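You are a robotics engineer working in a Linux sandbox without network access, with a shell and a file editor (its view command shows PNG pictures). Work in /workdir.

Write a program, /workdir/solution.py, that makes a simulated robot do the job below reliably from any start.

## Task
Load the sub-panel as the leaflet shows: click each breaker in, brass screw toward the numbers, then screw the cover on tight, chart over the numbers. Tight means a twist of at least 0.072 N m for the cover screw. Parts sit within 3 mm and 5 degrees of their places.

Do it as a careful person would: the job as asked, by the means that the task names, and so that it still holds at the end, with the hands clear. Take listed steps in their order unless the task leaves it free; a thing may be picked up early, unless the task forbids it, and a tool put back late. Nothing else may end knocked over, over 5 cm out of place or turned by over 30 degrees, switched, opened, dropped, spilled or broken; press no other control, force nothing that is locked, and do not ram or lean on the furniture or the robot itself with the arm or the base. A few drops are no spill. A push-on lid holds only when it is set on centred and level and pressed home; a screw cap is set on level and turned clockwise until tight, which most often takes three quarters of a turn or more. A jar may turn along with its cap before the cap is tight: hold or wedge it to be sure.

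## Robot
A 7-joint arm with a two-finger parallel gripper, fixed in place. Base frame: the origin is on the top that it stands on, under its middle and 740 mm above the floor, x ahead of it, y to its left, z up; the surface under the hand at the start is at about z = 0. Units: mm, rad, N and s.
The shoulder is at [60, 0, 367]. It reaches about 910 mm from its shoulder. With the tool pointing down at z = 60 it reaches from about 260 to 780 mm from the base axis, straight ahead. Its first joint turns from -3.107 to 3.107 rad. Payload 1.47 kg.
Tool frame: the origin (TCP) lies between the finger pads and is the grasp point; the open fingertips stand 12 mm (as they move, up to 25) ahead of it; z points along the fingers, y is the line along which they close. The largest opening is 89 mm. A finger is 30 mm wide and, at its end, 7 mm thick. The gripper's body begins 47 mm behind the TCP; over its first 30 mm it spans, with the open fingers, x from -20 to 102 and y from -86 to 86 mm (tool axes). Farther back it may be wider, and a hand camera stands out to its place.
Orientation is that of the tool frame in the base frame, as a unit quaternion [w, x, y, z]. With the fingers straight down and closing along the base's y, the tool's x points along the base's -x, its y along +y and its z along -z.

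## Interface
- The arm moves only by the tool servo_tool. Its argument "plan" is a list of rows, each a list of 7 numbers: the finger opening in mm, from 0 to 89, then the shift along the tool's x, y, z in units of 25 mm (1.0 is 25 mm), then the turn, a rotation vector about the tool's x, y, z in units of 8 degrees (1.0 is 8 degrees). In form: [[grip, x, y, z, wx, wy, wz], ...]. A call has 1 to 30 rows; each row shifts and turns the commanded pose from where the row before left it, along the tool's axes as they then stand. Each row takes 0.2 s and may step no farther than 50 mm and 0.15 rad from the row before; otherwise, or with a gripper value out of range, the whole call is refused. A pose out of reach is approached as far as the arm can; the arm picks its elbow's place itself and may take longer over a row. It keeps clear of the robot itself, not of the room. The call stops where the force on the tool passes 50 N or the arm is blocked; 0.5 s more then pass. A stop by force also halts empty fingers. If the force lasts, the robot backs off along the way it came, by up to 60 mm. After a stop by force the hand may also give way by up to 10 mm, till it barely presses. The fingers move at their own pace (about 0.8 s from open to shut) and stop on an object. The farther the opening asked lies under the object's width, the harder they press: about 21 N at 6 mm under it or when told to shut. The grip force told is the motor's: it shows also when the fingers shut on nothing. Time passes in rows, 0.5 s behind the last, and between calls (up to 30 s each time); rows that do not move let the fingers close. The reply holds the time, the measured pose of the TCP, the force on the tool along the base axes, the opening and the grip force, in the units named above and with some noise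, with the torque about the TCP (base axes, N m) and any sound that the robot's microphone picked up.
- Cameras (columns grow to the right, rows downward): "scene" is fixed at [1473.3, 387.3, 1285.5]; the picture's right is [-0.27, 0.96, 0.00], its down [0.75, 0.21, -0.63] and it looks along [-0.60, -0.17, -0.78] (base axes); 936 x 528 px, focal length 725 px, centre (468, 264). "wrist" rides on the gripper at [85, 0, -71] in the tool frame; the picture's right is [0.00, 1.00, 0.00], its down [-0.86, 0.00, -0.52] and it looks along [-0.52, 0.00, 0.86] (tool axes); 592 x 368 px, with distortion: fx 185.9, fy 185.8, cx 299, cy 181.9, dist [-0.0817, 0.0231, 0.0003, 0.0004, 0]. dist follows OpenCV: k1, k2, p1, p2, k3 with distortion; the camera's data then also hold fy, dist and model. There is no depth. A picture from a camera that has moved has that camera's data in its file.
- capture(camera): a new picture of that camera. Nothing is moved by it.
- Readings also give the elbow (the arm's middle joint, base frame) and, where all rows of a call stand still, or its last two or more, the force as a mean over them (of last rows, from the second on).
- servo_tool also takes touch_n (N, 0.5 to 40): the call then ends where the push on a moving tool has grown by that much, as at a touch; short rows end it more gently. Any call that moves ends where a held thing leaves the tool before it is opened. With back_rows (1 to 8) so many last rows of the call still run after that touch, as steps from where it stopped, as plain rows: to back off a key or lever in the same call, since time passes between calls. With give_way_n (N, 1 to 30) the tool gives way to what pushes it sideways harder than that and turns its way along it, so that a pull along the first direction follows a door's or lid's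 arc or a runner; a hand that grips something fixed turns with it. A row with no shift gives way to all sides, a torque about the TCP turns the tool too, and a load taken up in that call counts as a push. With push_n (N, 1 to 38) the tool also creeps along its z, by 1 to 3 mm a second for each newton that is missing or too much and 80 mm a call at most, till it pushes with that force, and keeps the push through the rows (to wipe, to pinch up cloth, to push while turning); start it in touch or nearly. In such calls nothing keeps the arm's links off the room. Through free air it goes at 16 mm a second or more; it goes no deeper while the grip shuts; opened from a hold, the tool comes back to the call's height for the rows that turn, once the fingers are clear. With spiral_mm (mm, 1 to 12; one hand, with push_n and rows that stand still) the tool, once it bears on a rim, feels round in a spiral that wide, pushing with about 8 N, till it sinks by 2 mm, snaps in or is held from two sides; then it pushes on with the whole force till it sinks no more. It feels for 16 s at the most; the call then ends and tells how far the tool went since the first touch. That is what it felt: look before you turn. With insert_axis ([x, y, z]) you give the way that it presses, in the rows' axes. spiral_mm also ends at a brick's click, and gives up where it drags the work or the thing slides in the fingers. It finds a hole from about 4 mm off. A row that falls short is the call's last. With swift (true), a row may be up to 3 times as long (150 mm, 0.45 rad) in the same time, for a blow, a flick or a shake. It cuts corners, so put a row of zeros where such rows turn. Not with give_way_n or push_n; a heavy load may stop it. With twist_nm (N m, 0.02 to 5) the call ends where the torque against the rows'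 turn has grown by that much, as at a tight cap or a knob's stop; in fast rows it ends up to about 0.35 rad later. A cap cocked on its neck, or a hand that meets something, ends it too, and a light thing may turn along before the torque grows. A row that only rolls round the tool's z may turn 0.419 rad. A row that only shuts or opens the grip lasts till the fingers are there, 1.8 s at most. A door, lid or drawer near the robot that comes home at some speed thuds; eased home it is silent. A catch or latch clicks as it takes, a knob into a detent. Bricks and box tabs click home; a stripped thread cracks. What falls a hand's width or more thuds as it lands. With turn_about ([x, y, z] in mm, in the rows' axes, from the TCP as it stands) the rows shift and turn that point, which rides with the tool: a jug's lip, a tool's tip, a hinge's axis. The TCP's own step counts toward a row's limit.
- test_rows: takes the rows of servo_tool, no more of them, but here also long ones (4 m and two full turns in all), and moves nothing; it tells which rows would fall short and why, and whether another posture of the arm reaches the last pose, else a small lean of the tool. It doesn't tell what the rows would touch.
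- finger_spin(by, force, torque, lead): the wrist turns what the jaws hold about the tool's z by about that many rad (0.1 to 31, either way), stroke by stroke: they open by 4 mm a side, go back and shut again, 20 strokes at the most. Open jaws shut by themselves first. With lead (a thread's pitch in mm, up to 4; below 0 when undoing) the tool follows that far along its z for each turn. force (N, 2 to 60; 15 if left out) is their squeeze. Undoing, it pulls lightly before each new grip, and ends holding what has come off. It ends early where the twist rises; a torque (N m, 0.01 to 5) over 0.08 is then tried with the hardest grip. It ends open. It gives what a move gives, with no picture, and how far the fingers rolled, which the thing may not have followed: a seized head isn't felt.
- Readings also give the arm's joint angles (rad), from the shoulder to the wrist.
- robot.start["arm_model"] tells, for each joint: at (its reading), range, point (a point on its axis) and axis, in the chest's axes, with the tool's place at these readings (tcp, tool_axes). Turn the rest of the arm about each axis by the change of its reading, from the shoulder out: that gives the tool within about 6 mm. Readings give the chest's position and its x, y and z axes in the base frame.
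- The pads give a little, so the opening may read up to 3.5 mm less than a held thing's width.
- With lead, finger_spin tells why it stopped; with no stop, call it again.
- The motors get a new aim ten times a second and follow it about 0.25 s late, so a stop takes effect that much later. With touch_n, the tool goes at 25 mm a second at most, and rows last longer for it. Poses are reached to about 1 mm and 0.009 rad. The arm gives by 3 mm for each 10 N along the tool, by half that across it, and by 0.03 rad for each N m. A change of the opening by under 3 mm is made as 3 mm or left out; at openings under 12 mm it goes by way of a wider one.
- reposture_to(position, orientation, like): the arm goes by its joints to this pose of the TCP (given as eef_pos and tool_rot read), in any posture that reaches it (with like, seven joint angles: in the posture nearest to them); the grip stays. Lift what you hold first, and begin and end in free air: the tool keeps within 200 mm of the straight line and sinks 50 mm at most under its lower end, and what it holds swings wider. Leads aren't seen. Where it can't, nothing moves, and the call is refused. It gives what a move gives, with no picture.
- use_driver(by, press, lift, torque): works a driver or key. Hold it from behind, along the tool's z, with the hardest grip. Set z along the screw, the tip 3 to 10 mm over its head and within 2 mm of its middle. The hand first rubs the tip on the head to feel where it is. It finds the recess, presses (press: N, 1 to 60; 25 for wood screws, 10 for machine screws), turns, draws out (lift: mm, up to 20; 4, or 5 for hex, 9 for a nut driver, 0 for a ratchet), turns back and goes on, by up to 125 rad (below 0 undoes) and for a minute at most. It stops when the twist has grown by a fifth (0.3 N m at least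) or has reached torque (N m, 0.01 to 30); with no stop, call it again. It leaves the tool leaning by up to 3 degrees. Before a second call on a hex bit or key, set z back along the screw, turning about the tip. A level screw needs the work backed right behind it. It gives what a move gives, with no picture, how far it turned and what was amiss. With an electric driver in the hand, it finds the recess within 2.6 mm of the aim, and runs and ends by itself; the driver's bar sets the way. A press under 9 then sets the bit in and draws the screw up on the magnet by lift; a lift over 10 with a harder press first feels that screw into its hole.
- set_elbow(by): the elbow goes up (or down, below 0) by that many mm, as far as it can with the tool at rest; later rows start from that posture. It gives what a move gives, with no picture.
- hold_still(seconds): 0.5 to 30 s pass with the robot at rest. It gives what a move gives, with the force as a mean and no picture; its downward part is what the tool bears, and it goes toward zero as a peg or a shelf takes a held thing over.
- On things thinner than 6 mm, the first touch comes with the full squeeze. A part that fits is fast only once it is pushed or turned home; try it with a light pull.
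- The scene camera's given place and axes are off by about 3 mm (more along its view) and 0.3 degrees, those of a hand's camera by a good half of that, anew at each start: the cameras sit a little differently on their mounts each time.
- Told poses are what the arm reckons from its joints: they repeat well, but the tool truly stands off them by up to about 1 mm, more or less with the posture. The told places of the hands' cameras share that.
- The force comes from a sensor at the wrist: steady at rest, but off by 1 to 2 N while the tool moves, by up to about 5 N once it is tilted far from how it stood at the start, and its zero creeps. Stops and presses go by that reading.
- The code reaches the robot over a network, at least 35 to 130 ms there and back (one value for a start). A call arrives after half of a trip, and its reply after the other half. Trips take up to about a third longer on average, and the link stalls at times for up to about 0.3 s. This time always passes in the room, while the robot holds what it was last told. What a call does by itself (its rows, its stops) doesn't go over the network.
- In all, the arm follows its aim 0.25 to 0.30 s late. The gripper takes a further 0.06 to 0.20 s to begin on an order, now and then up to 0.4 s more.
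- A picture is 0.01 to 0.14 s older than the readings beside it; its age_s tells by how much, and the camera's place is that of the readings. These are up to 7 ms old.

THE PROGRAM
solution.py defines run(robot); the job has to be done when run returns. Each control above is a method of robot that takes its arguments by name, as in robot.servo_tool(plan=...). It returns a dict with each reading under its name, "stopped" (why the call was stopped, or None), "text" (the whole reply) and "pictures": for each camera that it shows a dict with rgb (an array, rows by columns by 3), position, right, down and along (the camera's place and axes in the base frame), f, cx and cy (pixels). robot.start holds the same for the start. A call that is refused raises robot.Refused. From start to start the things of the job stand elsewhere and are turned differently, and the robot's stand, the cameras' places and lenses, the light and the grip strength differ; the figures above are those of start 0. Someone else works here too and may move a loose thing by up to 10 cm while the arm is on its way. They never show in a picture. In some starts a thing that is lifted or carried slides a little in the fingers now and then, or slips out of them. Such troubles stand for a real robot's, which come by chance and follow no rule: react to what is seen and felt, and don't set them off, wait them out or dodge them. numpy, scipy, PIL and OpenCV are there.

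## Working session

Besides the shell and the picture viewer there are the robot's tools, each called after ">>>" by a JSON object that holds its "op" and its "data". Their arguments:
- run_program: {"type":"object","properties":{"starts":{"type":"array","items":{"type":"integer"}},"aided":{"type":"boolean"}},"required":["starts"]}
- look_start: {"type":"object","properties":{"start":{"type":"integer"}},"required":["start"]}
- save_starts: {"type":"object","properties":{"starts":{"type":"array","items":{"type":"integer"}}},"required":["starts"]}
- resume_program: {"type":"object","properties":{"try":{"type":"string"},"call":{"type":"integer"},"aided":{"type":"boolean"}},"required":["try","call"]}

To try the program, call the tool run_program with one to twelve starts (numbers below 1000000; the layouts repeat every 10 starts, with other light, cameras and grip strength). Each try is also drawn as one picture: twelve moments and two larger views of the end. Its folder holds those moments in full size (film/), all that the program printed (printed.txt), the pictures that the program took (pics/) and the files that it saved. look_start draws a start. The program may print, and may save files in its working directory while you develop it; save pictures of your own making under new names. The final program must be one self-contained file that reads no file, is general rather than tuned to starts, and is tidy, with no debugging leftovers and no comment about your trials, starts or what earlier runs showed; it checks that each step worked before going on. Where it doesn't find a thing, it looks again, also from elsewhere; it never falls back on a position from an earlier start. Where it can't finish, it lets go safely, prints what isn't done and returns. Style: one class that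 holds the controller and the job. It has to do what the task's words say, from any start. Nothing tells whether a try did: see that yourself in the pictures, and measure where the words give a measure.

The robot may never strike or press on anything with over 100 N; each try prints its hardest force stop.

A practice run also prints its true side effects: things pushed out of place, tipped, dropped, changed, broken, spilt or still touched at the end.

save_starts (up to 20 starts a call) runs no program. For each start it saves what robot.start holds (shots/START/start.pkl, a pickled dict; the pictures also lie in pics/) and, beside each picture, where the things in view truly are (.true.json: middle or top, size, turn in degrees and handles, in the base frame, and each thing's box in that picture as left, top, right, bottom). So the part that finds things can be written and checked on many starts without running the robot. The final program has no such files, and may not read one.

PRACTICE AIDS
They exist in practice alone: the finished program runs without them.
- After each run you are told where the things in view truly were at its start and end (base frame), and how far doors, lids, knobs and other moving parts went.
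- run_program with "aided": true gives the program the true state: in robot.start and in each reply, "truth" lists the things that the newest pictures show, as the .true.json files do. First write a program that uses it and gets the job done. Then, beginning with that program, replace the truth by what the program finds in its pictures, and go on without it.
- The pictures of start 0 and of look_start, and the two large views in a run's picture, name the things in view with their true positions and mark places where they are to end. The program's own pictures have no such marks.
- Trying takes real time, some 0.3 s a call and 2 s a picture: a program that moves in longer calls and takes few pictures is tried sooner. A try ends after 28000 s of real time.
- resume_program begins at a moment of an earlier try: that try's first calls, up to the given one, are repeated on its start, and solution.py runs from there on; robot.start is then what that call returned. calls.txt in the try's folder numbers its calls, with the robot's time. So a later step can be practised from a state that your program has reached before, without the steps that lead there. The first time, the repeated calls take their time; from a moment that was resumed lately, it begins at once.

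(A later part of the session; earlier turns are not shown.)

```bash
cd /workdir; cat src/e_handle.py src/f_breakers.py src/g_cover.py
```

```text
    # ---------------------------------------------------------------------------------- handling

    def grip_costs(self, poses, opening, without, load=None, least=2.0, near=None):
        """Postures and costs for coming to the tool poses along the fingers with that opening."""
        room = np.min([self.hand_room(poses @ shift(-back * Z), opening, without, None if back else load)
                       for back in (0, 22, RUN_UP)], axis=0)
        joints, costs = np.zeros((len(poses), 7)), np.full(len(poses), np.inf)
        free = (room > least) & (carry(poses, hand_balls(opening - 13)[:18, :3])[..., 2].min(axis=1) > 2.5)
        for pose in self.shunned:
            free &= np.abs(inverse(pose) @ poses - np.eye(4))[:, :3].max(axis=1) @ [50, 50, 50, 1] > 30
        if free.any():
            joints[free], strain = self.postures(poses[free], near)
            before, reached = self.solve(poses[free] @ shift(-RUN_UP * Z), joints[free])
            reached &= np.abs(before - joints[free]).max(axis=1) < 0.7
            reached &= self.solve(shift(35 * Z) @ poses[free], joints[free])[1]
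            strain += 2 * ~self.solve(shift(150 * Z) @ poses[free] @ shift(-RUN_UP * Z), before)[1]
            joints[free] = before
            costs[free] = np.where(reached, strain + 8 / (room[free] + 2), np.inf)
        return joints, costs

    def pick_costs(self, thing, grips):
        """Postures and costs for taking a thing with each of the grips."""
        joints, costs = np.zeros((len(grips), 7)), np.zeros(len(grips))
        for opening in {grip.opening for grip in grips}:
            some = [k for k, grip in enumerate(grips) if grip.opening == opening]
            poses = np.array([thing.pose @ grips[k].pose for k in some])
            joints[some], costs[some] = self.grip_costs(poses, opening, [thing])
        return joints, costs + [grip.cost for grip in grips] + self.jitter(len(grips))

    def take(self, thing, grip, joints, slack=0.0, feel=False):
        """Comes to a thing along the fingers and shuts them on it.

        The fingers may touch down too early by slack; with feel, they go down till they do.
        """
        pose = thing.pose @ grip.pose
        self.set_grip(grip.opening)
        self.shunned.append(pose)
        self.travel(pose @ shift(-RUN_UP * Z), joints)
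        if slack:
            self.move(pose @ shift(-18 * Z), step=12, touch=5)
            self.settle(pose @ shift(-18 * Z))
        if not self.move(pose, step=2 if slack else 12, touch=3 if slack else 5):
            self.settle(pose, within=0.8)
        elif np.linalg.norm(self.pose[:3, 3] - pose[:3, 3]) > slack:
            self.log("met", (inverse(pose) @ self.pose)[:3, 3])
            raise Setback("the fingers met something")
        if feel and self.move(shift(-6 * Z) @ self.aim, step=0.8, touch=2):
            thing.pose = shift((self.pose[2, 3] - pose[2, 3] + 2.5) * Z) @ thing.pose
            self.log("felt", self.pose[2, 3] - pose[2, 3] + 2.5)
            self.move(shift(0.6 * Z) @ self.pose)
        self.set_grip(0)
        if abs(self.opening - grip.width + 0.3) > min(3, grip.width / 6):
            self.log("width", self.opening)
            self.set_grip(grip.opening)
            raise Setback("the fingers shut on the wrong width")
        self.shunned.pop()
        thing.grip, thing.origin, self.held = grip, thing.pose, thing
        self.keep(inverse(self.pose) @ thing.pose)

    def keep(self, pose):
        """Notes how the held thing sits in the tool frame."""
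        self.held.in_hand = pose
        self.load = box_balls(self.held.boxes, 12.5, pose)

    def holding(self):
        return self.held is not None and abs(self.opening - self.held.grip.width + 0.3) < min(4, self.held.grip.width / 5)

    def release(self, back=RUN_UP):
        """Opens the fingers and draws them back."""
        thing = self.held
        thing.pose = self.pose @ thing.in_hand
        self.set_grip(thing.grip.opening)
        self.held, self.load = None, np.zeros((0, 4))
        self.move(self.aim @ shift(-back * Z), step=15)

    def set_down(self, pose, above=25.0):
        """Lowers the held thing onto what lies under the pose, and lets go."""
        tool = pose @ inverse(self.held.in_hand)
        self.move(shift(above * Z) @ tool, step=15)
        if self.move(shift(10 * Z) @ tool, step=10, touch=4):
            raise Setback("something lies in the way")
        self.move(shift(-5 * Z) @ tool, step=1.5, touch=2.5)
        self.release()

    def put_back(self):
        """Takes the held thing back to where it came from."""
        self.travel(shift(25 * Z) @ self.held.origin @ inverse(self.held.in_hand))
        self.set_down(self.held.origin)

    def inland(self, point):
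        """How far a point lies within the part of the table that things were found on."""
        return cv2.pointPolygonTest(self.table, (float(point[0]), float(point[1])), True)

    def bare_table(self, view, thing):
        """A test of which table points the view shows bare, or covered by that thing alone."""
        line = np.arange(-400, 401, 4.0)
        origin = carry(thing.pose, [0, 0, 0]) * [1, 1, 0]
        ground = origin + np.dstack([*np.meshgrid(line, line), np.zeros((len(line),) * 2)])
        pixels = self.project(view, ground)
        wood = sample(view.hues["wood"] * view.free, pixels) > 0.6
        own = hidden(self.eye(view), ground.reshape(-1, 3) - Z, thing.pose,
                     np.add(thing.boxes, [-9, 9] * 3)).reshape(wood.shape)
        bare = np.uint8(wood & (sample(view.hues["speck"], pixels) < 0.25))
        near = bare * (cv2.dilate(np.uint8(own), np.ones((15, 15))) > 0)
        if near.any():
            bare |= own & (cv2.fillConvexPoly(0 * bare, cv2.convexHull(cv2.findNonZero(near)), 1) > 0)
        return lambda points: sample(np.float32(bare), (points - origin)[..., :2] / 4 + 100) > 0.99

    # ---------------------------------------------------------------------------------- breakers

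    def choose_breaker(self):
        """The breaker for the next slot that is easiest to take, or else one that hems it in."""
        def effort(breaker):
            costs = self.pick_costs(breaker, GRIPS)[1]
            steep = np.array([grip.pose[2, 2] > -0.49 for grip in GRIPS])
            return min(costs[:2].min() - 3, (costs + 4 * steep).min())

        fitting = [breaker for breaker in self.breakers if breaker.colour == ORDER[self.filled]]
        if not fitting:
            raise Setback(f"no {ORDER[self.filled]} breaker is in sight")
        askew = [breaker for breaker in self.breakers if breaker.rest == "askew"]
        best = min(askew or fitting, key=effort)
        for breaker in sorted(self.breakers, key=lambda other: np.linalg.norm(
                carry(other.pose, 32 * Z) - carry(best.pose, 32 * Z)))[:4]:
            if np.isfinite(effort(breaker)):
                return breaker
        raise Setback("no way to take the breaker")

    def inspect(self, breaker):
        """Looks closely at a breaker and its neighbours; gives the view."""
        middle = carry(breaker.pose, 32 * Z)
        view = self.look(middle, 190, without=[breaker])
        for other in self.breakers:
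            place, before = carry(other.pose, 32 * Z), other.pose
            near = np.linalg.norm(place - middle) < 130
            plain = self.shown([view], None, carry(before, BREAKER_CORNERS[:16]), [other]) > 0.9
            if other.rest != "askew" and (other is breaker or near and plain):
                agreement = self.fit_breaker([view], other)
                self.log("inspect", other.colour, other.rest, agreement, other.sure,
                         carry(other.pose, 32 * Z) - place)
                if agreement < (0.55 if other is breaker else 0.25):
                    raise Setback("a breaker is not where it was")
                if other is not breaker:
                    other.pose = before
        return view

    def places(self, breaker, stance, bare):
        """Poses in which a breaker would rest in that stance on bare table, the nearest first."""
        here = carry(breaker.pose, 32 * Z) * [1, 1, 0]
        spots = here + np.array(list(product(range(-360, 361, 20), range(-360, 361, 20), [0])))
        spots = spots[np.abs(np.linalg.norm(spots - BASE, axis=1) - 450) < 190]
        spots = spots[np.argsort(np.linalg.norm(spots - here, axis=1))]
        poses = np.array([shift(spot) for spot in spots[bare(spots)]]).reshape(-1, 1, 4, 4)
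        poses = (poses @ [turn(Z * k * 30 * DEG) @ stance for k in range(12)]).reshape(-1, 4, 4)
        volume = list(product((-17, 0, 17), range(-42, 43, 7), range(-4, 78, 9)))
        return poses[bare(carry(poses, volume)).all(axis=1)][:1500] if len(poses) else poses

    def best_place(self, breaker, grip, joints, places, sequels):
        """The cost of the best place to set a breaker down at, for one of the next grips, and it."""
        load = box_balls(BREAKER, 12.5, inverse(grip.pose)) + [0, 0, 0, 8]
        room = self.hand_room(places @ grip.pose, grip.opening, [breaker], load)
        costs = np.linalg.norm(places[:, :3, 3] - breaker.pose[:3, 3], axis=1) / 400 + 10 / np.maximum(room, 1e-3)
        costs += [max(120 - self.inland(place), 0) ** 2 / 2500 for place in carry(places, 32 * Z)]
        some = np.argsort(costs + self.random.random(len(places)))[:70]
        costs = costs[some] + self.grip_costs(places[some] @ grip.pose, grip.opening, [breaker], load, 5, joints)[1]
        places, costs = places[some[np.argsort(costs)[:10]]], np.sort(costs)[:10]
        costs += np.min([self.grip_costs(places @ sequel.pose, sequel.opening, [breaker], None, 6)[1]
                         for sequel in sequels], axis=0)
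        return costs.min(), places[costs.argmin()]

    def plan_setting(self, breaker, view):
        """How to take a breaker and where to set it down: upright, or else where it is freer."""
        joints, costs = self.pick_costs(breaker, GRIPS)
        bare = self.bare_table(view, breaker)
        stances = sorted(((rest, RESTS[rest] @ turn(Z * half)) for rest in ("lying", "on end") for half in (0, np.pi)),
                         key=lambda pair: -pair[1][2, :3] @ breaker.pose[2, :3])
        for rest, stance in [("upright", np.eye(4))] + stances:
            sequels = [grip for grip in GRIPS if max(grip.pose[2, 2], (stance @ grip.pose)[2, 2]) < -0.55]
            sequels = sequels[:2 if rest == "upright" else 4]
            places, plans = self.places(breaker, stance, bare), []
            for k in np.argsort(costs)[:np.isfinite(costs).sum() if len(places) else 0]:
                if len(plans) < 3 and (stance @ GRIPS[k].pose)[2, 2] < -0.49:
                    cost, place = self.best_place(breaker, GRIPS[k], joints[k], places, sequels)
                    plans += [(costs[k] + cost, k, place)] if np.isfinite(cost) else []
            if plans:
                _, k, place = min(plans, key=lambda plan: plan[0])
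                return GRIPS[k], joints[k], rest, place
        return None

    def refit_held(self, view):
        """Sees how the breaker sits in the fingers now."""
        breaker = self.held
        if not self.holding():
            raise Setback("the breaker has slipped out")
        breaker.pose = before = view.tool @ breaker.in_hand
        parts = [("black", BREAKER[0]), (breaker.colour, BREAKER[1])]
        agreement = self.fit([view], breaker, parts, (0.6, 0.3, 2.5, 0.01, 0.015, 0.005),
                             view.tool @ shift(15 * Z), reach=8)
        change = inverse(before) @ breaker.pose
        self.log("held", agreement, change[:3, 3], Rotation.from_matrix(change[:3, :3]).as_rotvec() / DEG)
        if agreement > 0.45:
            self.keep(inverse(view.tool) @ breaker.pose)
        return agreement

    def set_anew(self, breaker, view):
        """Takes a breaker and sets it down so that it is a step nearer to being seated."""
        plan = self.plan_setting(breaker, view) or self.plan_setting(
            breaker, self.look(carry(breaker.pose, 32 * Z), 380))
        if not plan:
            raise Setback("no place to set the breaker down")
        grip, joints, rest, place = plan
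        self.log("set", rest, np.arccos(-grip.pose[2, 2]) / DEG, grip.width, place[:2, 3])
        self.take(breaker, grip, joints)
        self.travel(shift(25 * Z) @ place @ inverse(breaker.in_hand))
        self.refit_held(self.snap())
        self.set_down(place)
        breaker.pose, breaker.rest = place, rest

    def clicks_in(self):
        """Pushes the held breaker home; tells whether it clicked or withstands a light pull."""
        for force in (28, 36):
            if "snap" in str(self.press(force, rows=8).get("heard")):
                return True
            self.press(2)
            if self.move(shift(5 * Z) @ self.aim, step=1, touch=5):
                return True
            self.move(shift(-10 * Z) @ self.aim, step=1.5, touch=4)
        return False

    def seat(self, breaker):
        """Clicks the held breaker into the next slot."""
        def over(height, aside=0.0):
            return self.panel.pose @ shift(SLOTS[self.filled] + aside, 0, FLOOR + height) @ inverse(breaker.in_hand)

        self.travel(over(90, 3))
        view = self.snap()
        self.refit_held(view)
        before = self.panel.pose
        agreement = self.fit_panel([view], (3, 3, 0, 0, 0, 0.02), reach=5)
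        self.log("panel", agreement, (inverse(before) @ self.panel.pose)[:2, 3])
        if agreement < 0.35:
            raise Setback("the panel is not where it was")
        self.move(over(75, 3))
        if self.move(over(24, 3), step=10, touch=5):
            raise Setback("the breaker met something over its slot")
        self.settle(over(20))
        self.move(over(-3), step=1.5, touch=4)
        self.log("touch", (inverse(over(0)) @ self.pose)[:3, 3])
        if self.pose[2, 3] - over(0)[2, 3] > 11:
            self.press(10, spiral_mm=3)
            self.log("spiral", (inverse(over(0)) @ self.pose)[:3, 3], self.reply.get("heard"))
        if not self.clicks_in():
            raise Setback("the breaker did not click in")
        self.log("push", (inverse(over(0)) @ self.pose)[:3, 3], self.reply["ft_force"], self.reply.get("heard"))
        self.press(2)
        self.breakers = [other for other in self.breakers if other is not breaker]
        self.panel.boxes = self.panel.boxes + [
            tuple(np.add(box, np.repeat([SLOTS[self.filled], 0, FLOOR], 2))) for box in BREAKER]
        self.filled += 1
        self.release(70)

    def load_slot(self, number):
        """Stands a breaker of the right colour up, takes it from above and seats it."""
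        for _ in range(9):
            if self.filled >= number:
                return None
            breaker = self.choose_breaker()
            view = self.inspect(breaker)
            joints, costs = self.pick_costs(breaker, GRIPS[:2])
            slot = self.panel.pose @ shift(SLOTS[self.filled], 0, FLOOR)
            costs += [self.postures(slot @ grip.pose, near)[1][0] for grip, near in zip(GRIPS, joints)]
            if breaker.colour == ORDER[self.filled] and breaker.rest == "upright" and np.isfinite(costs.min()):
                if breaker.sure < 0.4:
                    raise Setback("the brass screw does not show")
                self.take(breaker, GRIPS[costs.argmin()], joints[costs.argmin()])
                return self.seat(breaker)
            try:
                self.set_anew(breaker, view)
            except Unreachable:
                if self.held:
                    raise
        raise Setback("the breaker would not stand where it can be taken")

    # ------------------------------------------------------------------------------------- cover

    def cover_errors(self):
        """How far each knob of the cover is from its place on the panel, in the panel's frame."""
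        knobs = np.array([[KNOB, 0, 0], [-KNOB, 0, 0]])
        return carry(inverse(self.panel.pose) @ self.cover.pose, knobs) - knobs - (RIM + 2) * Z

    def see_cover(self):
        """Looks closely at the cover, and at the panel where the cover lies on it."""
        middle = self.cover.pose[:3, 3]
        near = middle - unit((middle - BASE) * [1, 1, 0]) * max(np.linalg.norm(middle - BASE) - 700, 0) / 2
        views = [self.look(near, distance, bearing(middle - BASE) + side * DEG, [self.cover])
                 for distance, side in ((280, 50), (200, -50))]
        before = self.cover.pose
        agreement = max(self.fit_cover(views, reach=reach) for reach in (14, 5))
        self.log("cover", agreement, (inverse(before) @ self.cover.pose)[:3, 3], self.cover.pose[:3, 3], self.cover.pose[2, :2] / DEG)
        if agreement < 0.5:
            raise Setback("the cover is not where it was")
        if np.abs(self.cover_errors()).max() < 40:
            before = self.panel.pose
            agreement = self.fit_panel(views, (3, 3, 0, 0, 0, 0.02), reach=3)
            self.log("panel", agreement, (inverse(before) @ self.panel.pose)[:2, 3], self.cover_errors().ravel())

    def laid_pose(self, grip):
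        """Where the cover is let go: on the rim and the breakers, with room for the inner finger."""
        side = np.sign(grip.pose[1, 3])
        rise = FLOOR - RIM + BREAKER[1 if side > 0 else 2][5]
        return (self.panel.pose @ shift(0, 105 * side, RIM) @ turn(-X * side * np.arctan(rise / 113))
                @ shift(0, -91 * side, 2))

    def lift_costs(self, pose, grips, least=3.0):
        """Postures and costs for lifting the cover from a pose and laying it on, grip by grip."""
        tools = np.array([pose @ grip.pose for grip in grips])
        joints, costs = self.grip_costs(tools, 89, [self.cover], least=least)
        for k in np.flatnonzero(np.isfinite(costs)):
            costs[k] += grips[k].cost + self.postures(self.laid_pose(grips[k]) @ grips[k].pose, joints[k])[1][0]
        return joints, costs + self.jitter(len(grips))

    def slide_costs(self, goal, joints, costs):
        """The costs of the knob grips, with that of sliding the cover to a pose added."""
        some = np.flatnonzero(np.isfinite(costs))
        extra = np.zeros(len(costs))
        if len(some):
            ends = np.array([goal @ KNOB_GRIPS[k].pose for k in some])
            after, reached = self.solve(ends, joints[some])
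            reached &= self.hand_room(ends, 42, [self.cover]) > 4
            extra[some] = np.where(reached, self.strain(after), np.inf)
        return costs + extra

    def nearer_pose(self):
        """The nearest level pose that the cover can be slid to and then lifted from."""
        start = flat(self.cover.pose[:3, 3], bearing(self.cover.pose[:3, 0]))
        moves = np.array(list(product(range(-210, 211, 15), range(-210, 211, 15), np.arange(-6, 7) * 8 * DEG)))
        poses = np.array([shift(x, y, 0) @ start @ turn(Z * angle) for x, y, angle in moves])
        holds = np.array([grip.pose for grip in STRIP_GRIPS])
        far = np.linalg.norm(carry(poses, carry(holds, WRIST)) - SHOULDER, axis=2) > REACH - 14
        efforts = (np.hypot(moves[:, 0], moves[:, 1]) / 40 + 3 * np.abs(moves[:, 2]) + self.jitter(len(moves)))
        costs = np.where(far, np.inf, efforts[:, None] + [2 * grip.cost for grip in STRIP_GRIPS])
        rim = box_balls(COVER, 10)[:, :3]
        rim = rim[(np.abs(rim[:, :2]) > [160, 100]).any(axis=1)]
        picks = self.pick_costs(self.cover, KNOB_GRIPS)
        if not np.isfinite(picks[1].min()):
            raise Setback("no knob of the cover is within reach")
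        least = min(self.distance(carry(start, rim), [self.cover]).min() - 1, 16)
        for k in np.argsort(costs.min(axis=1))[:np.isfinite(costs.min(axis=1)).sum()]:
            way = np.array([shift(x, y, 0) @ start @ turn(Z * angle)
                            for x, y, angle in np.linspace(0, moves[k], 7)])
            if self.distance(carry(way, rim), [self.cover]).min() > least:
                grips = [STRIP_GRIPS[i] for i in np.flatnonzero(costs[k] < costs[k].min() + 1.1)]
                if (np.isfinite(self.lift_costs(poses[k], grips, 14)[1]).any()
                        and np.isfinite(self.slide_costs(poses[k], *picks)).any()):
                    self.log("nearer", moves[k])
                    return poses[k]
        raise Setback("the cover cannot be brought within reach")

    def slide_cover(self, goal, end=0):
        """Slides the cover by a knob, by that at one end if so told, to a pose in its plane."""
        joints, costs = self.pick_costs(self.cover, KNOB_GRIPS)
        costs = self.slide_costs(goal, joints, costs)
        costs += [20 * (grip.pose[0, 3] * end < 0) + abs(end * grip.pose[1, 1]) for grip in KNOB_GRIPS]
        if not np.isfinite(costs.min()):
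            raise Setback("no knob of the cover is within reach")
        grip = KNOB_GRIPS[costs.argmin()]
        knob = np.sign(grip.pose[0, 3]) * KNOB * X
        start, finish = carry(self.cover.pose, knob), carry(goal, knob)
        motion = (flat([*finish[:2], start[2] + 2 * (not end)], bearing(goal[:3, 0]))
                  @ inverse(flat(start, bearing(self.cover.pose[:3, 0]))))
        self.take(self.cover, grip, joints[costs.argmin()])
        try:
            self.log("slide", knob, grip.pose[:3, 2], finish - start, self.opening)
            if not self.move(motion @ self.pose, step=1.5 if end else 8, swing=0.04, touch=9 if end else 20):
                self.settle(self.aim)
            self.log("slid", self.reply["stopped"], self.reply["ft_force"], self.reply["torque"])
        finally:
            self.release()

    def lay_cover(self, grip, joints):
        """Lifts the cover and lays it on the panel, where it is then nearly in place."""
        self.log("lift", grip.pose[:3, 3], grip.pose[:3, 2])
        self.take(self.cover, grip, joints, slack=7)
        self.log("gripped", (inverse(grip.pose) @ inverse(self.cover.in_hand))[:3, 3], self.opening)
        self.move(shift(25 * Z) @ self.aim, step=8)
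        tool = self.laid_pose(grip) @ inverse(self.cover.in_hand)
        self.travel(shift(35 * Z) @ tool)
        self.settle(shift(22 * Z) @ tool, step=10)
        self.move(shift(-4 * Z) @ tool, step=2, touch=6)
        self.log("laid", (self.pose - tool)[:3, 3], self.reply["stopped"])
        self.release()

    def cover_panel(self):
        """Brings the cover within reach, lays it on and slides it till it lies flat and true."""
        for _ in range(12):
            self.see_cover()
            errors = self.cover_errors()
            tilt = abs(self.cover.pose[2, 1]) * 108
            if np.abs(errors[:, :2]).max() < 0.8 and max(np.abs(errors[:, 2]).max(), tilt) < 3.5:
                return
            if np.abs(errors).max() < 40:
                self.slide_cover(self.panel.pose @ shift(0, 0, RIM + 2), (1, -1)[np.abs(errors[:, 1]).argmax()])
                continue
            joints, costs = self.lift_costs(self.cover.pose, STRIP_GRIPS)
            if np.isfinite(costs.min()):
                self.lay_cover(STRIP_GRIPS[costs.argmin()], joints[costs.argmin()])
            else:
                self.slide_cover(self.nearer_pose())
        raise Setback("the cover does not lie true")
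```

```bash
cd /workdir; cat src/h_screws.py src/i_driver.py src/z_run.py
```

```text
    # ------------------------------------------------------------------------------------ screws

    def hole(self, side):
        """The mouth of the cover's hole on that side, as near as can be over that of its lug."""
        return (carry(self.cover.pose, [0, LUG * side, 0]) + carry(self.panel.pose, [0, LUG * side, RIM + 2])) / 2

    def see_screw(self, place, radius=25):
        """Looks closely at a place; gives the screw that lies there, or None."""
        views = []
        for side, least in ((80, 0.72), (-80, 0.81)):
            views.append(self.look(place, 150, bearing(place - BASE) + side * DEG))
            score, pose = self.match(views, SCREW_PATTERN, place, radius, 0.5, masks=self.open_masks(views))[0]
            self.log("screw", score, pose[:2, 3], bearing(pose[:3, 0]) / DEG)
            if score < least:
                return None
            place, radius = pose[:3, 3], 18
        return SimpleNamespace(pose=pose @ SCREW_REST, boxes=SCREW, view=views[-1])

    def find_screw(self):
        """Finds a screw among the specks on the table; where there is none, looks the table over."""
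        self.set_grip(89)
        for stations, height in (([], 0), (LOW_STATIONS, 220), (MORE_STATIONS + NEAR_STATIONS, 290)):
            if stations:
                views = self.overview(stations, height)
                found = self.match(views, SPECK_PATTERN, (380, 0), 480, 2, 8, 22, self.open_masks(views))
                self.log("specks", np.array([[score, *pose[:2, 3]] for score, pose in found]).ravel())
                self.specks = [pose[:3, 3] for score, pose in found if score > 0.68]
            while self.specks:
                try:
                    screw = self.see_screw(self.specks.pop(0))
                except Unreachable:
                    continue
                if screw:
                    return screw
        raise Setback("no screw is in sight")

    def free_screw(self, screw):
        """Lays a screw where it can be taken from above; gives the place."""
        joints, costs = self.pick_costs(screw, SCREW_GRIPS)
        if not np.isfinite(costs.min()):
            raise Setback("no way to take the screw")
        grip, joints = SCREW_GRIPS[costs.argmin()], joints[costs.argmin()]
        moves = np.array(list(product(range(-200, 201, 20), range(-200, 201, 20), [0])))
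        places = np.array([shift(move) @ screw.pose for move in moves])
        places[:, 2, 3] = SCREW_REST[2, 3]
        around = np.array(list(product(range(-30, 31, 6), range(-24, 25, 6), [0])))
        far = np.linalg.norm(moves, axis=1)
        bare = self.bare_table(screw.view, screw)(carry(places, around)).all(axis=1) & (far > 30)
        costs = far[bare] / 100 + sum(
            self.grip_costs(places[bare] @ hold.pose, hold.opening, [], None, 25, near)[1]
            for hold, near in ((grip, joints), (SCREW_GRIPS[0], None))) if bare.any() else far + np.inf
        if not np.isfinite(costs.min()):
            raise Setback("no place to lay the screw down")
        place = places[bare][costs.argmin()]
        self.log("free screw", grip.width, grip.pose[:3, 2], place[:3, 3])
        self.take(screw, grip, joints, feel=True)
        self.travel(shift(25 * Z) @ place @ inverse(screw.in_hand))
        self.set_down(place)
        return place[:3, 3]

    def upright_poses(self, point, length, count=36):
        """Tool poses that hold the held thing tip down on a point, turned all ways about it."""
        tip = turn(Y * np.pi / 2) @ shift(-length * X) @ inverse(self.held.in_hand)
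        return np.array([flat(point, heading) @ tip for heading in np.arange(count) * 2 * np.pi / count])

    def drop_in(self, side):
        """Feels with the held screw for the hole on that side, and lets it drop in."""
        poses = self.upright_poses(self.hole(side), 16)
        costs = self.grip_costs(poses, 22, [self.cover])[1]
        costs[self.hand_room(shift(-9 * Z) @ poses, 22) < 0.3] = np.inf
        costs += self.jitter(len(poses))
        tool = poses[self.travel_best(shift(25 * Z) @ poses, costs)]
        self.log("insert", tool[:3, 2], self.joints, self.opening)
        for offset in PROBES:
            if not self.holding():
                raise Setback("the screw has slipped")
            self.settle(shift(1.1 * offset + 3.5 * Z) @ tool, within=0.3, step=10)
            self.move(shift(-12.5 * Z) @ self.aim, step=1, touch=2)
            self.log("probe", (self.pose - tool)[:3, 3], self.opening)
            if tool[2, 3] - self.pose[2, 3] > 5.5:
                return self.release()
            self.move(shift((tool[2, 3] + 3.5 - self.aim[2, 3]) * Z) @ self.aim)
        raise Setback("the screw did not find its hole")

    def over_hole(self, side):
        """Takes the empty hand over a hole, fingers down; gives the pose with their tips on it."""
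        poses = np.array([downward(self.hole(side) + 25 * Z, heading) for heading in np.arange(12) * 30 * DEG])
        return poses[self.travel_best(shift(30 * Z) @ poses, self.jitter(len(poses)))]

    def head_height(self, tool):
        """Feels with the shut fingers how far a screw's head stands over the cover."""
        self.move(shift(20 * Z) @ tool)
        self.set_grip(0)
        self.move(shift(14 * Z) @ tool)
        self.move(shift(-2 * Z) @ tool, step=1, touch=2)
        height = self.pose[2, 3] - tool[2, 3] + 25 - fingertip(0)
        self.move(shift(20 * Z) @ tool)
        self.log("head", height)
        return height

    def start_screw(self, side):
        """Finds a screw and stands it in the hole on that side."""
        for _ in range(4):
            screw = self.find_screw()
            self.specks.insert(0, screw.pose[:3, 3] * [1, 1, 0])
            joints, costs = self.pick_costs(screw, SCREW_GRIPS[:1])
            if np.isfinite(costs[0]):
                self.take(screw, SCREW_GRIPS[0], joints[0], feel=True)
                self.specks.pop(0)
                self.drop_in(side)
                if self.head_height(self.over_hole(side)) < 2.5:
                    raise Setback("the screw did not stay in its hole")
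                return
            self.specks[0] = self.free_screw(screw) * [1, 1, 0]
        raise Setback("the screw would not lie where it can be taken")

    def run_down(self, side):
        """Spins the screw in that hole down with the fingers, till its head bears on the cover."""
        stalled = False
        for _ in range(8):
            tool = self.over_hole(side)
            height = self.head_height(tool)
            if height < 2.5:
                raise Setback("the screw is not in its hole")
            if height < 4.9 and stalled:
                return
            self.set_grip(22)
            self.settle(shift((height - 3.3) * Z) @ tool, step=5)
            self.set_grip(0)
            self.log("grip", self.opening, self.reply["ft_force"])
            self.press(3)
            reply = self.note(self.robot.finger_spin(by=float(min((height - 3) / 0.8 * 2 * np.pi, 31)),
                                                     force=15, torque=0.055, lead=0.8))
            self.log("spin", reply.get("fingers rolled"), reply.get("strokes"), reply["stopped"], (self.pose - tool)[:3, 3])
            stalled = reply["stopped"] or height < 4.5
            self.aim, self.grip = self.pose.copy(), 22.0
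            self.move(shift(20 * Z) @ self.aim)
        raise Setback("the screw does not go down")

    # ------------------------------------------------------------------------------------ driver

    def see_driver(self):
        """Looks closely at the driver."""
        self.driver.pose = before = flat(self.driver.pose[:3, 3] * [1, 1, 0], bearing(self.driver.pose[:3, 0])) @ DRIVER_REST
        self.set_grip(89)
        view = self.look(carry(before, 50 * X), 210, bearing(before[:3, 0]), [self.driver])
        agreement = max(self.fit([view], self.driver, DRIVER_PARTS, ON_TABLE, reach=reach) for reach in (7, 3))
        eye = carry(inverse(self.driver.pose), self.eye(view))
        self.driver.pose = self.driver.pose @ shift(14 * (eye[0] - 33) / eye[2] * X)  # The bands show on the handle's top.
        self.log("driver", agreement, (inverse(before) @ self.driver.pose)[:3, 3], self.driver.pose[:3, 3])
        if agreement < 0.45:
            raise Setback("the driver is not where it was")

    def freer_pose(self):
        """The nearest pose, well away from the table's edge, in which the driver can be taken from behind."""
        start, grip = self.driver.pose, DRIVER_GRIPS[0]
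        heading = bearing(start[:3, 0])
        bare = self.bare_table(self.look(carry(start, -60 * X), 360, heading + np.pi), self.driver)
        poses = np.array([flat([start[0, 3] + x, start[1, 3] + y, 0], heading + angle) @ DRIVER_REST for x, y, angle
                          in product(range(-252, 253, 12), range(-252, 253, 12), np.arange(-2, 3) * 12 * DEG)])
        around = carry(poses, list(product(range(-70, 171, 12), range(-48, 49, 12), [0]))) * [1, 1, 0]
        poses = poses[(bare(around) | (self.distance(around, [self.driver]) < 45)).all(axis=1)]
        ends = [-46 * X, TIP * X]
        costs = np.linalg.norm(carry(poses, ends) - carry(start, ends), axis=2).sum(axis=1) / 40
        room = self.hand_room(poses @ grip.pose, grip.opening, [self.driver], box_balls(DRIVER, 12.5, inverse(grip.pose)))
        some = [k for k in np.argsort(costs) if room[k] > 7][:60]
        if some:
            costs = costs[some] + self.grip_costs(poses[some] @ grip.pose, grip.opening, [self.driver], least=7)[1]
            if np.isfinite(costs.min()):
                return poses[some[costs.argmin()]]
        raise Setback("no free place for the driver")

    def shift_driver(self, goal):
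        """Moves the lying driver to a pose, just over the table where the way is free."""
        joints, costs = self.pick_costs(self.driver, SHIFT_GRIPS)
        for k in np.flatnonzero(np.isfinite(costs)):
            grip = SHIFT_GRIPS[k]
            costs[k] += self.grip_costs(np.array([goal @ grip.pose]), grip.opening, [self.driver], near=joints[k])[1][0]
        if not np.isfinite(costs.min()):
            raise Setback("no way to shift the driver")
        grip = SHIFT_GRIPS[costs.argmin()]
        self.log("shift", grip.width, grip.pose[:3, 2], (inverse(self.driver.pose) @ goal)[:3, 3])
        self.take(self.driver, grip, joints[costs.argmin()], slack=3)
        self.driver_places.append(self.driver.origin)
        start, end = shift(10 * Z) @ self.pose, shift(10 * Z) @ goal @ inverse(self.driver.in_hand)
        if angle_between(start, end) < 0.5 and self.hand_room(
                np.linspace(start, end, 12), self.opening, load=self.load).min() > 1:
            self.move(start, end, step=8, swing=0.05)
        else:
            self.travel(shift(15 * Z) @ end)
        self.set_down(goal, 10)

    def take_driver(self):
        """Takes the driver from behind, after making room for the hand where that is needed."""
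        for _ in range(3):
            self.see_driver()
            joints, costs = self.pick_costs(self.driver, DRIVER_GRIPS)
            if np.isfinite(costs.min()):
                self.take(self.driver, DRIVER_GRIPS[costs.argmin()], joints[costs.argmin()], slack=3)
                self.driver_places.append(self.driver.origin)
                self.log("took", self.opening, self.driver.grip.pose[:3, 2])
                return
            self.shift_driver(self.freer_pose())
        raise Setback("no way to take the driver")

    def over_screw(self, side):
        """Stands the held driver over a screw; gives the pose with its tip on the cover, and how far it can turn."""
        poses = self.upright_poses(self.hole(side), TIP)
        first, costs = self.postures(shift(30 * Z) @ poses)
        joints, free, spans = first, np.isfinite(costs), np.zeros(len(poses))
        for k in range(17):
            after, reached = self.solve(np.roll(poses, k, axis=0), joints)
            free &= reached & (np.abs(after - joints).max(axis=1) < 0.5) & (self.arm_room(after) > 5)
            joints, spans = after, np.where(free, k * 10 * DEG, spans)
            costs += free * self.strain(after) / 8
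        best = np.argmin(costs - 8 * spans + self.jitter(len(poses)))
        if spans[best] < 100 * DEG:
            raise Unreachable("the driver cannot be turned there")
        self.travel(shift(30 * Z) @ poses[best], first[best])
        return poses[best], spans[best]

    def tip(self):
        return carry(self.pose @ self.driver.in_hand, TIP * X)

    def feel(self, tool, above):
        """Lowers the driver from above a tool pose till it touches; gives how far off the pose that is."""
        self.move(shift((tool[2, 3] + above - self.aim[2, 3]) * Z) @ self.aim, shift(above * Z) @ tool, step=10)
        if not (self.move(shift(-above * Z) @ tool, step=0.9, touch=2) and self.holding()):
            raise Setback("the driver's tip is not where it should be")
        return (self.pose - tool)[:3, 3]

    def wind(self, angle):
        """Turns the driver clockwise about its tip while pressing it; gives the twist on it."""
        axis, rows = self.driver.in_hand[:3, 0], int(abs(angle) / (2.5 * DEG)) + 1
        reply = self.note(self.robot.servo_tool(
            plan=[[self.grip, 0, 0, 0, *(axis * angle / rows / (8 * DEG)).tolist()]] * rows, push_n=9.0,
            insert_axis=axis.tolist(), turn_about=carry(self.driver.in_hand, TIP * X).tolist()))
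        self.aim = self.pose.copy()
        if not self.holding():
            raise Setback("the driver has slipped out")
        return reply["torque"][2] - np.cross(self.tip() - self.pose[:3, 3], reply["ft_force"])[2] / 1000

    def turn_tight(self, span):
        """Turns the screw under the driver by that angle at most; tells whether it came tight."""
        slack, twists, turned = np.mean([self.wind(0) for _ in range(3)]), [0.0], 0.0
        while turned < span and min(twists[-2:]) < TIGHT:
            step = (4 if twists[-1] > 0.09 else 8) * DEG
            twists.append(self.wind(step) - slack)
            turned += step
        self.log("twists", turned / DEG, twists, self.tip(), self.reply.get("heard"))
        for _ in range(8 * int(twists[-1] > 0.06)):
            if self.wind(-3 * DEG) - slack < 0.06:
                break
        self.press(1, self.driver.in_hand[:3, 0])
        self.move(shift(25 * Z) @ self.pose, step=4)
        return min(twists[-2:]) >= TIGHT

    def find_recess(self, side, tool):
        """Feels with the driver for the recess of the screw on that side, and leaves the tip in it.

        Each touch tells cover, head or recess by its height; that narrows down where the screw is.
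        """
        level = self.feel(shift(-25 * side * self.panel.pose[:3, 1]) @ tool, 14)[2]
        tool = shift(level * Z) @ tool
        grid = np.array(list(product(np.arange(-16, 16.1, 0.25), np.arange(-7, 7.1, 0.25))))
        odds = np.exp(-(grid ** 2).sum(axis=1) / 5) + 0.03 * np.exp(-((grid / [9, 3]) ** 2).sum(axis=1))
        places = grid @ [unit(np.cross(tool[:3, 1], Z)), tool[:3, 1] * [1, 1, 0]]
        for count in range(45):
            touch = self.feel(shift(places[odds.argmax()]) @ tool, 8)
            apart = np.linalg.norm((places - touch)[:, :2], axis=1)
            cover, head = ramp(apart, 5, 6.8), ramp(apart, 0.5, 1.7) * (1 - ramp(apart, 4.8, 6))
            odds *= 0.03 + (cover if touch[2] < 0.8 else head if touch[2] > 3.3 else 0.4 * (1 - cover - head))
            odds /= odds.sum()
            if 0.8 <= touch[2] <= 3.3 and odds[apart < 2].sum() > 0.3:
                self.log("recess", count, level, touch)
                error = (self.hole(side) - self.tip()) * [1, 1, 0] - level * Z
                return self.keep(inverse(self.pose) @ shift(error) @ self.pose @ self.driver.in_hand)
        raise Setback("the driver did not find the screw's recess")

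    def tighten(self, side):
        """Turns the screw on that side tight with the driver."""
        if not self.held:
            self.take_driver()
        for _ in range(6):
            tool, span = self.over_screw(side)
            self.find_recess(side, tool)
            if self.turn_tight(span):
                return
        raise Setback("the screw does not come tight")

    def return_driver(self):
        """Lays the driver back where it was found."""
        if self.held:
            self.put_back()
        ends = [-46 * X, TIP * X]
        for _ in range(4):
            self.see_driver()
            if np.abs(carry(self.driver.pose, ends) - carry(self.driver_places[0], ends)).max() < 20:
                return
            self.shift_driver(self.driver_places[0])
        raise Setback("the driver is not back in its place")

    # ----------------------------------------------------------------------------------- the job

    def log(self, *items):
        print(f"{self.reply['t']:.0f}", *(np.round(item, 2) if isinstance(item, (float, list, np.ndarray))
                                          else item for item in items))

    def recover(self):
        """After a setback: takes back what the hand still holds, and draws the hand clear."""
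        self.aim = self.pose.copy()
        self.rest()
        if self.held and self.opening > 2:
            try:
                return self.put_back()
            except Setback:
                if self.held and self.opening > 2:
                    self.move(shift(-self.pose[2, 3] * Z) @ self.aim, step=4, touch=4)
                    return self.release()
        if self.held:
            self.held.pose = self.pose @ self.held.in_hand
        self.held, self.load = None, np.zeros((0, 4))
        if self.pose[2, 3] < 130:
            self.move(self.aim @ shift(-RUN_UP * Z), step=15)

    def attempt(self, step, *arguments):
        """Carries a step out; where it fails, looks at things afresh and tries again."""
        self.shunned = []
        for self.tries in range(6):
            try:
                if self.tries:
                    self.recover()
                    if self.table is not None:
                        self.look_again()
                return step(*arguments)
            except (Setback, self.robot.Refused) as setback:
                trouble = setback
                self.log("SETBACK", setback)
        raise Setback(trouble)

    def withdraw(self):
        """Lets go of whatever is held and takes the hand up, clear of everything."""
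        self.tries = 0
        for step in (self.recover, lambda: self.overview(NEAR_STATIONS[1:2])):
            try:
                step()
            except (Setback, self.robot.Refused) as setback:
                print(f"While withdrawing the hand: {setback}.")

    def work(self):
        """Does the job step by step, and tells what is left undone if a step cannot be done."""
        sides = {"upper": 1, "lower": -1}
        steps = [("find the things", self.survey)]
        steps += [(f"click breaker {number} in", self.load_slot, number) for number in range(1, len(ORDER) + 1)]
        steps += [("lay the cover on", self.cover_panel)]
        steps += [(f"{verb} the {name} screw", step, side) for (verb, step), (name, side) in product(
            (("start", self.start_screw), ("run down", self.run_down), ("tighten", self.tighten)), sides.items())]
        steps += [("put the driver back", self.return_driver)]
        for count, (_, *step) in enumerate(steps):
            if count < self.checkpoint(count): continue
            try:
                self.attempt(*step)
            except Setback as setback:
                print(f"Stopped, as {setback}. Not done: {'; '.join(name for name, *_ in steps[count:])}.")
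                break
        else:
            print("The sub-panel is loaded and its cover is screwed on tight.")
        self.withdraw()


def run(robot):
    SubPanelJob(robot).work()
```

```bash
cd /workdir/dev; cat build.py wrap.py off.py ed.py rep.sh lg.sh sh.py t25.py t26.py; ls; ls ../runs | tail -20; df -h /workdir | tail -1
```

```text
import glob,sys,base64
def source():
    s=open('/workdir/src/a_head.py').read(); i=s.index('\n\ndef unit')
    s=s[:i]+open('/workdir/src/a1_looks.py').read()+s[i:]
    for f in sorted(glob.glob('/workdir/src/*.py')):
        if not f.endswith(('a_head.py','a1_looks.py')):
            t=open(f).read(); s+=('\n' if f.endswith('b_motion.py') else '')+t
    return s
if __name__=='__main__':
    ck=[a for a in sys.argv[1:] if a.endswith('.pkl')]; extra=[a for a in sys.argv[1:] if a.endswith('.py')]
    st=base64.b64encode(open(ck[0],'rb').read()).decode() if ck else ''
    open('/workdir/solution.py','w').write(source()+open('/workdir/dev/wrap.py').read()+open('/workdir/dev/model.py').read()+f'STATE={st!r}\n'+''.join(open(f).read() for f in extra))


# ---- development wrapper ----
import pickle, base64, time, traceback
class Counter:
    def __init__(s, robot, start, n):
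        s._r, s.start, s.n, s.Refused, s.caps, s.truth = robot, start, n, robot.Refused, 0, None
    def __getattr__(s, name):
        f = getattr(s._r, name)
        def call(**k):
            r = f(**k)
            s.n += 1
            print(s.n, name, {a: (b if a != 'plan' else (len(b), np.round(np.sum(b, 0)[1:4] * 25, 1).tolist(), b[-1][0])) for a, b in k.items() if a not in ('like', 'orientation', 'position')},
                  *[f"{a}={r[a]}" for a in ('t', 'eef_pos', 'ft_force', 'torque', 'opening', 'heard', 'stopped') if r.get(a) is not None], file=CALLS, flush=True)
            if name == 'capture':
                s.caps += 1; s.truth = r.get('truth'); s.pic = r['pictures']
            return r
        return call
class Dev(SubPanelJob):
    def state(s): return {k: v for k, v in vars(s).items() if k not in ('robot', 'reply')}
    def checkpoint(s, count=None):
        if count is not None:
            if count < getattr(s, 'stage', s.filled + 1 if s.panel else 0): return 99
            s.stage = count
        pickle.dump((s.robot.n, s.state()), open(f'ck_{s.robot.n}.pkl', 'wb')); s.log('CHECKPOINT', s.robot.n, 'stage', count); return 0
    def snap(s):
        v = super().snap(); pic = dict(s.robot.pic['wrist']); pic['rgb'] = cv2.imencode('.png', np.asarray(pic['rgb']))[1]
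        pickle.dump({'pic': pic, 'state': s.state(), 'truth': s.robot.truth}, open(f'v{s.robot.n:04d}.pkl', 'wb')); return v
    def log(s, *items):
        print(f"{s.robot.n} t{s.reply['t']:.0f}", *(np.round(i, 2) if isinstance(i, (float, list, np.ndarray)) else i for i in items), file=LOG, flush=True)
def run(robot):
    global LOG, CALLS
    CALLS = open('trace.txt', 'w')
    LOG = open('log.txt', 'w'); np.set_printoptions(suppress=True, linewidth=200)
    n, state = pickle.loads(base64.b64decode(STATE)) if STATE else (0, None)
    start = robot.start
    if state:
        start = {**MODEL, **start}
        if 'eef_pos' not in start: start.update(robot.hold_still(seconds=0.5)); n += 1
    j = Dev(Counter(robot, start, n))
    if state: vars(j).update(state); j.note(start)
    if j.cover: j.cover.boxes = COVER
    t0 = time.time()
    try:
        globals().get('experiment', Dev.work)(j)
    except Exception:
        print(traceback.format_exc()[-200:]); j.log(traceback.format_exc())
    j.log('END', time.time() - t0, time.process_time())
    print('filled', j.filled, 'calls', j.robot.n)
import sys,pickle,glob,time,os
sys.path.insert(0,'/workdir/dev')
from build import source
open('/tmp/sol.py','w').write(source()); sys.path.insert(0,'/tmp')
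from sol import *
from sheet import sheet
np.set_printoptions(precision=2,suppress=True,linewidth=200)
def job(s):
    st=pickle.load(open(f'/workdir/shots/{s%20}/start.pkl','rb'))
    return SubPanelJob(SimpleNamespace(start=st))
def view(j,f):
    d=pickle.load(open(f,'rb')); j.pose=d['pose']; j.opening=d['opening']; j.joints=d['q']; return j.develop(d['pic'])
def views(j,s,pat): return [view(j,f) for f in sorted(glob.glob(f'/workdir/runs/018_start{s}/{pat}.pkl'))]
def truth(s,n): return [t for t in pickle.load(open(f'/workdir/runs/018_start{s}/truth.pkl','rb')) if n in t['name']]
def yaw(p): return bearing(p[:3,0])/DEG
def wrap(a): return (a+180)%360-180
def show(v,sc=1):
    im=(np.clip(v.rgb*0.8,0,1)**0.8*255).astype(np.uint8)
    return cv2.resize(im,None,fx=sc,fy=sc,interpolation=cv2.INTER_CUBIC)
def draw(j,v,th,parts,sc=2,im=None):
    im=show(v,sc) if im is None else im
    l,f,n,w=j.edges(v,th.pose,parts,j.obstacles([th])+[(th.pose,th.boxes)],2.5)
    p=j.project(v,carry(th.pose,l))
    for a,b,c in zip(p,f,w):
        ok=np.linalg.norm(a-b)<1 and c>.5
        cv2.circle(im,tuple(np.int32((a+.5)*sc*8-4)),8,(0,255,0) if ok else (255,0,255),-1,shift=3)
    return im
def load(f):
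    d=pickle.load(open(f,'rb')); j=job(0); vars(j).update(d['state']); d['pic']['rgb']=cv2.imdecode(d['pic']['rgb'],1); j.reply={'t':0}; j.truth=d['truth']
    return j,j.develop(d['pic'])
def state(f):
    j=job(0); vars(j).update(pickle.load(open(f,'rb'))[1]); j.reply={'t':0}; return j
def sub(f,a,b):
    f='/workdir/src/'+f; s=open(f).read(); assert s.count(a)==1,(f,s.count(a),a); open(f,'w').write(s.replace(a,b))
def between(f,a,b,new):
    f='/workdir/src/'+f; s=open(f).read(); i=s.index(a); k=s.index(b,i+len(a)) if b else len(s); open(f,'w').write(s[:i]+new+s[k:])
#!/bin/bash
for d in /workdir/runs/$1_start*; do echo "== $d $(grep END $d/log.txt) snaps $(grep -c 'push.*snap' $d/log.txt) highcarry $(grep -c 'carry False' $d/log.txt)"; grep "SETBACK\|stray\|spiral\|push.*None\|Error\|set lying\|breakers " $d/log.txt | cut -c1-${2:-120} | head -${3:-14}; done
#!/bin/bash
d=$(ls -d /workdir/runs/* | tail -1); grep -v "^  \|^$" $d/log.txt | sed 's/the force on the tool changed by as much as was asked[^[]*/TOUCH /' | cut -c1-${1:-150} | tail -${2:-40}
from off import *
import sys
fs=sys.argv[2:]; ims=[]
for f in fs:
    d=pickle.load(open(f,'rb')); im=np.ascontiguousarray(cv2.imdecode(d['pic']['rgb'],1)); cv2.putText(im,f[-9:-4],(2,12),0,0.45,(255,0,255),1); ims.append(im)
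sheet(ims,int(sys.argv[1]),'/workdir/v/a.png',scale=min(2,1700/592/int(sys.argv[1])))
from off import *
def survey_views(d,n=6):
    fs=sorted(glob.glob(f'/workdir/runs/{d}/v*.pkl')); vs=[load(f)[1] for f in fs[:n]]
    j=state(sorted(glob.glob(f'/workdir/runs/{d}/ck_*.pkl'),key=lambda f:int(f.split('_')[-1][:-4]))[:2][-1]); return j,vs
def mosaic(j,vs,cell=4,z=0):
    xs=np.arange(1250,-550,-cell); ys=np.arange(800,-800,-cell)
    g=np.dstack([*np.meshgrid(xs,ys,indexing='ij'),np.full((len(xs),len(ys)),z)]).astype(float)
    for v in vs:
        for i,c in enumerate('rgb'): v.hues[c]=np.ascontiguousarray(v.rgb[...,i])
    im,k=j.layer(vs,[v.free for v in vs],list('rgb'),g)
    return (np.clip(im*0.8,0,1)**0.8*255).astype(np.uint8), (lambda p:np.int32(np.stack([(800-np.asarray(p)[...,1])/cell,(1250-np.asarray(p)[...,0])/cell],-1)))
if __name__=='__main__':
    ims=[]
    for s in range(50,60):
        j,vs=survey_views(f'031_start{s}'); im,P=mosaic(j,vs); im=np.ascontiguousarray(im)
        cv2.circle(im,P([0,0]).tolist(),4,(255,0,255),-1); cv2.polylines(im,[P(j.table[:,0])],True,(0,255,0)); cv2.putText(im,str(s),(5,20),0,.6,(255,0,255))
        ims.append(im[...,::-1])
    sheet(ims,5,'/workdir/v/a.png')
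from t25 import *
def table(j,vs):
    line=np.arange(-1300,1301,6.0)
    g=np.dstack([*np.meshgrid(line,line),np.zeros((len(line),)*2)])
    w=np.array([sample(v.hues['wood'],j.project(v,g)) for v in vs]); seen=np.array([sample(v.free,j.project(v,g))>0.99 for v in vs])
    share=(w*seen).sum(0)/np.maximum(seen.sum(0),1)
    m=cv2.morphologyEx(np.uint8(share>0.6),cv2.MORPH_OPEN,np.ones((3,3)))
    n,lab,st,_=cv2.connectedComponentsWithStats(m,connectivity=4)
    near=[k for k in range(1,n) if st[k,4]>100]
    return share,m,lab,st
ims=[]
for d in [f'031_start{s}' for s in range(50,60)]+[f'024_start{s}' for s in (40,41,42,43,44,46,47)]+['023_start38']:
    j,vs=survey_views(d); share,m,lab,st=table(j,vs)
    ims.append(cv2.cvtColor(np.uint8(share*255)[60:380,130:434],cv2.COLOR_GRAY2BGR))
sheet(ims,6,'/workdir/v/a.png')
a_head_old.py
ba.py
ba2.py
ba3.py
base.py
build.py
cam.py
col.py
collect.py
crop.py
e1.py
e2.py
e3.py
e4.py
e5.py
e6.py
ed.py
lg.sh
model.py
mont.py
o1.py
off.py
plan.py
plan2.py
rep.sh
sh.py
sheet.py
t1.py
t10.py
t11.py
t12.py
t13.py
t14.py
t15.py
t16.py
t17.py
t18.py
t19.py
t2.py
t20.py
t21.py
t22.py
t23.py
t24.py
t25.py
t26.py
t3.py
t4.py
t5.py
t6.py
t7.py
t8.py
t9.py
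tipcrop.py
wrap.py
x1.py
x2.py
024_start44
024_start46
024_start47
025_start35
026_start35
027_start35
028_start35
029_start35
030_start35
031_start50
031_start51
031_start52
031_start53
031_start54
031_start55
031_start56
031_start57
031_start58
031_start59
032_start56
/dev/vda        252G  4.1G   78G   6% /
```

View /workdir/start0/pics/000_scene.png

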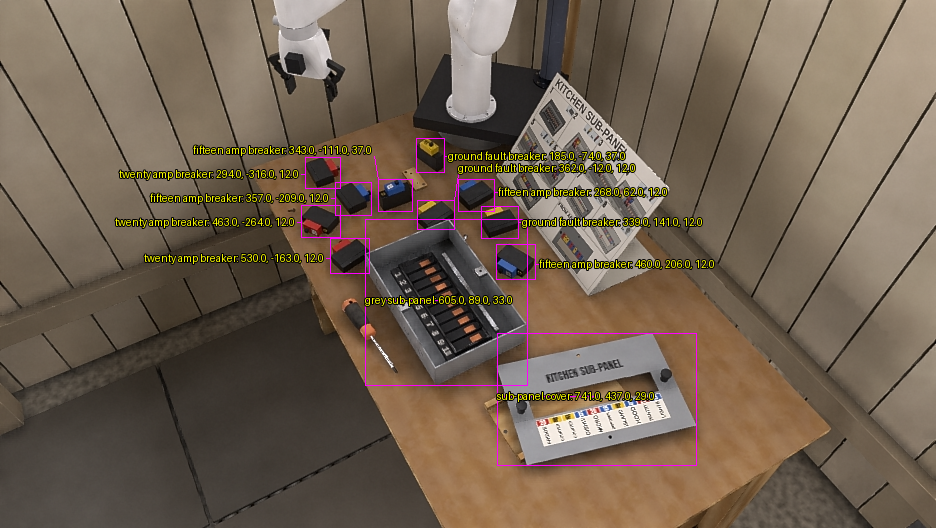

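```bash
cd /workdir/dev; python3 t25.py; ls ../runs/031_start50 | grep -v "^v0\|^v1\|^ck" | head -20; cat ../shots/0/pics/*scene.true.json | head -c 3000; cat x2.py
```

```text
calls.txt
film
film.png
log.txt
pics
printed.txt
solution.py
trace.txt
{"time_s": 0.0, "things": [{"name": "grey sub-panel", "centre": [605.0, 89.0, 33.0], "size": [330.0, 210.0, 66.0], "yaw": 45.0, "tilt": 0, "foot_top_z": [0.0, 66.0], "box": [365, 219, 527, 385]}, {"name": "sub-panel cover", "centre": [741.0, 437.0, 29.0], "size": [336.0, 216.0, 26.0], "yaw": 119.0, "tilt": 0, "foot_top_z": [16.0, 42.0], "box": [497, 333, 696, 465]}, {"name": "twenty amp breaker", "centre": [294.0, -316.0, 12.0], "size": [25.0, 75.0, 73.0], "yaw": -46.0, "tilt": 90, "foot_top_z": [0.0, 25.0], "box": [305, 157, 340, 188]}, {"name": "ground fault breaker", "centre": [362.0, -12.0, 12.0], "size": [25.0, 75.0, 73.0], "yaw": 56.0, "tilt": 90, "foot_top_z": [0.0, 25.0], "box": [417, 200, 454, 229]}, {"name": "ground fault breaker", "centre": [339.0, 141.0, 12.0], "size": [25.0, 75.0, 73.0], "yaw": 40.0, "tilt": 90, "foot_top_z": [0.0, 25.0], "box": [481, 206, 518, 238]}, {"name": "fifteen amp breaker", "centre": [460.0, 206.0, 12.0], "size": [25.0, 75.0, 73.0], "yaw": 157.0, "tilt": 90, "foot_top_z": [0.0, 25.0], "box": [496, 244, 535, 279]}, {"name": "twenty amp breaker", "centre": [530.0, -163.0, 12.0], "size": [25.0, 75.0, 73.0], "yaw": 58.0, "tilt": 90, "foot_top_z": [0.0, 25.0], "box": [330, 238, 369, 273]}, {"name": "fifteen amp breaker", "centre": [357.0, -209.0, 12.0], "size": [25.0, 75.0, 73.0], "yaw": -41.0, "tilt": 90, "foot_top_z": [0.0, 25.0], "box": [335, 182, 371, 215]}, {"name": "ground fault breaker", "centre": [185.0, -74.0, 37.0], "size": [25.0, 75.0, 73.0], "yaw": -30.0, "tilt": 0, "foot_top_z": [0.0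, 73.0], "box": [416, 138, 444, 172]}, {"name": "fifteen amp breaker", "centre": [268.0, 62.0, 12.0], "size": [25.0, 75.0, 73.0], "yaw": 53.0, "tilt": 90, "foot_top_z": [0.0, 25.0], "box": [458, 179, 494, 211]}, {"name": "twenty amp breaker", "centre": [463.0, -264.0, 12.0], "size": [25.0, 75.0, 73.0], "yaw": 166.0, "tilt": 90, "foot_top_z": [0.0, 25.0], "box": [301, 205, 340, 237]}, {"name": "fifteen amp breaker", "centre": [343.0, -111.0, 37.0], "size": [25.0, 75.0, 73.0], "yaw": 43.0, "tilt": 0, "foot_top_z": [0.0, 73.0], "box": [378, 179, 412, 211]}, {"name": "cover screw", "centre": [436.0, -345.0, 4.0], "size": [9.0, 9.0, 18.0], "yaw": -75.0, "tilt": 79, "foot_top_z": [-3.0, 10.0]}, {"name": "cover screw", "centre": [408.0, 82.0, 4.0], "size": [9.0, 9.0, 18.0], "yaw": 0.0, "tilt": 79, "foot_top_z": [-3.0, 10.0]}]}def experiment(j):
    j.log('joints',j.joints,j.pose[:3].ravel(), j.reply.get('elbow'))
    p=j.robot.capture(camera='scene'); j.snap()
```

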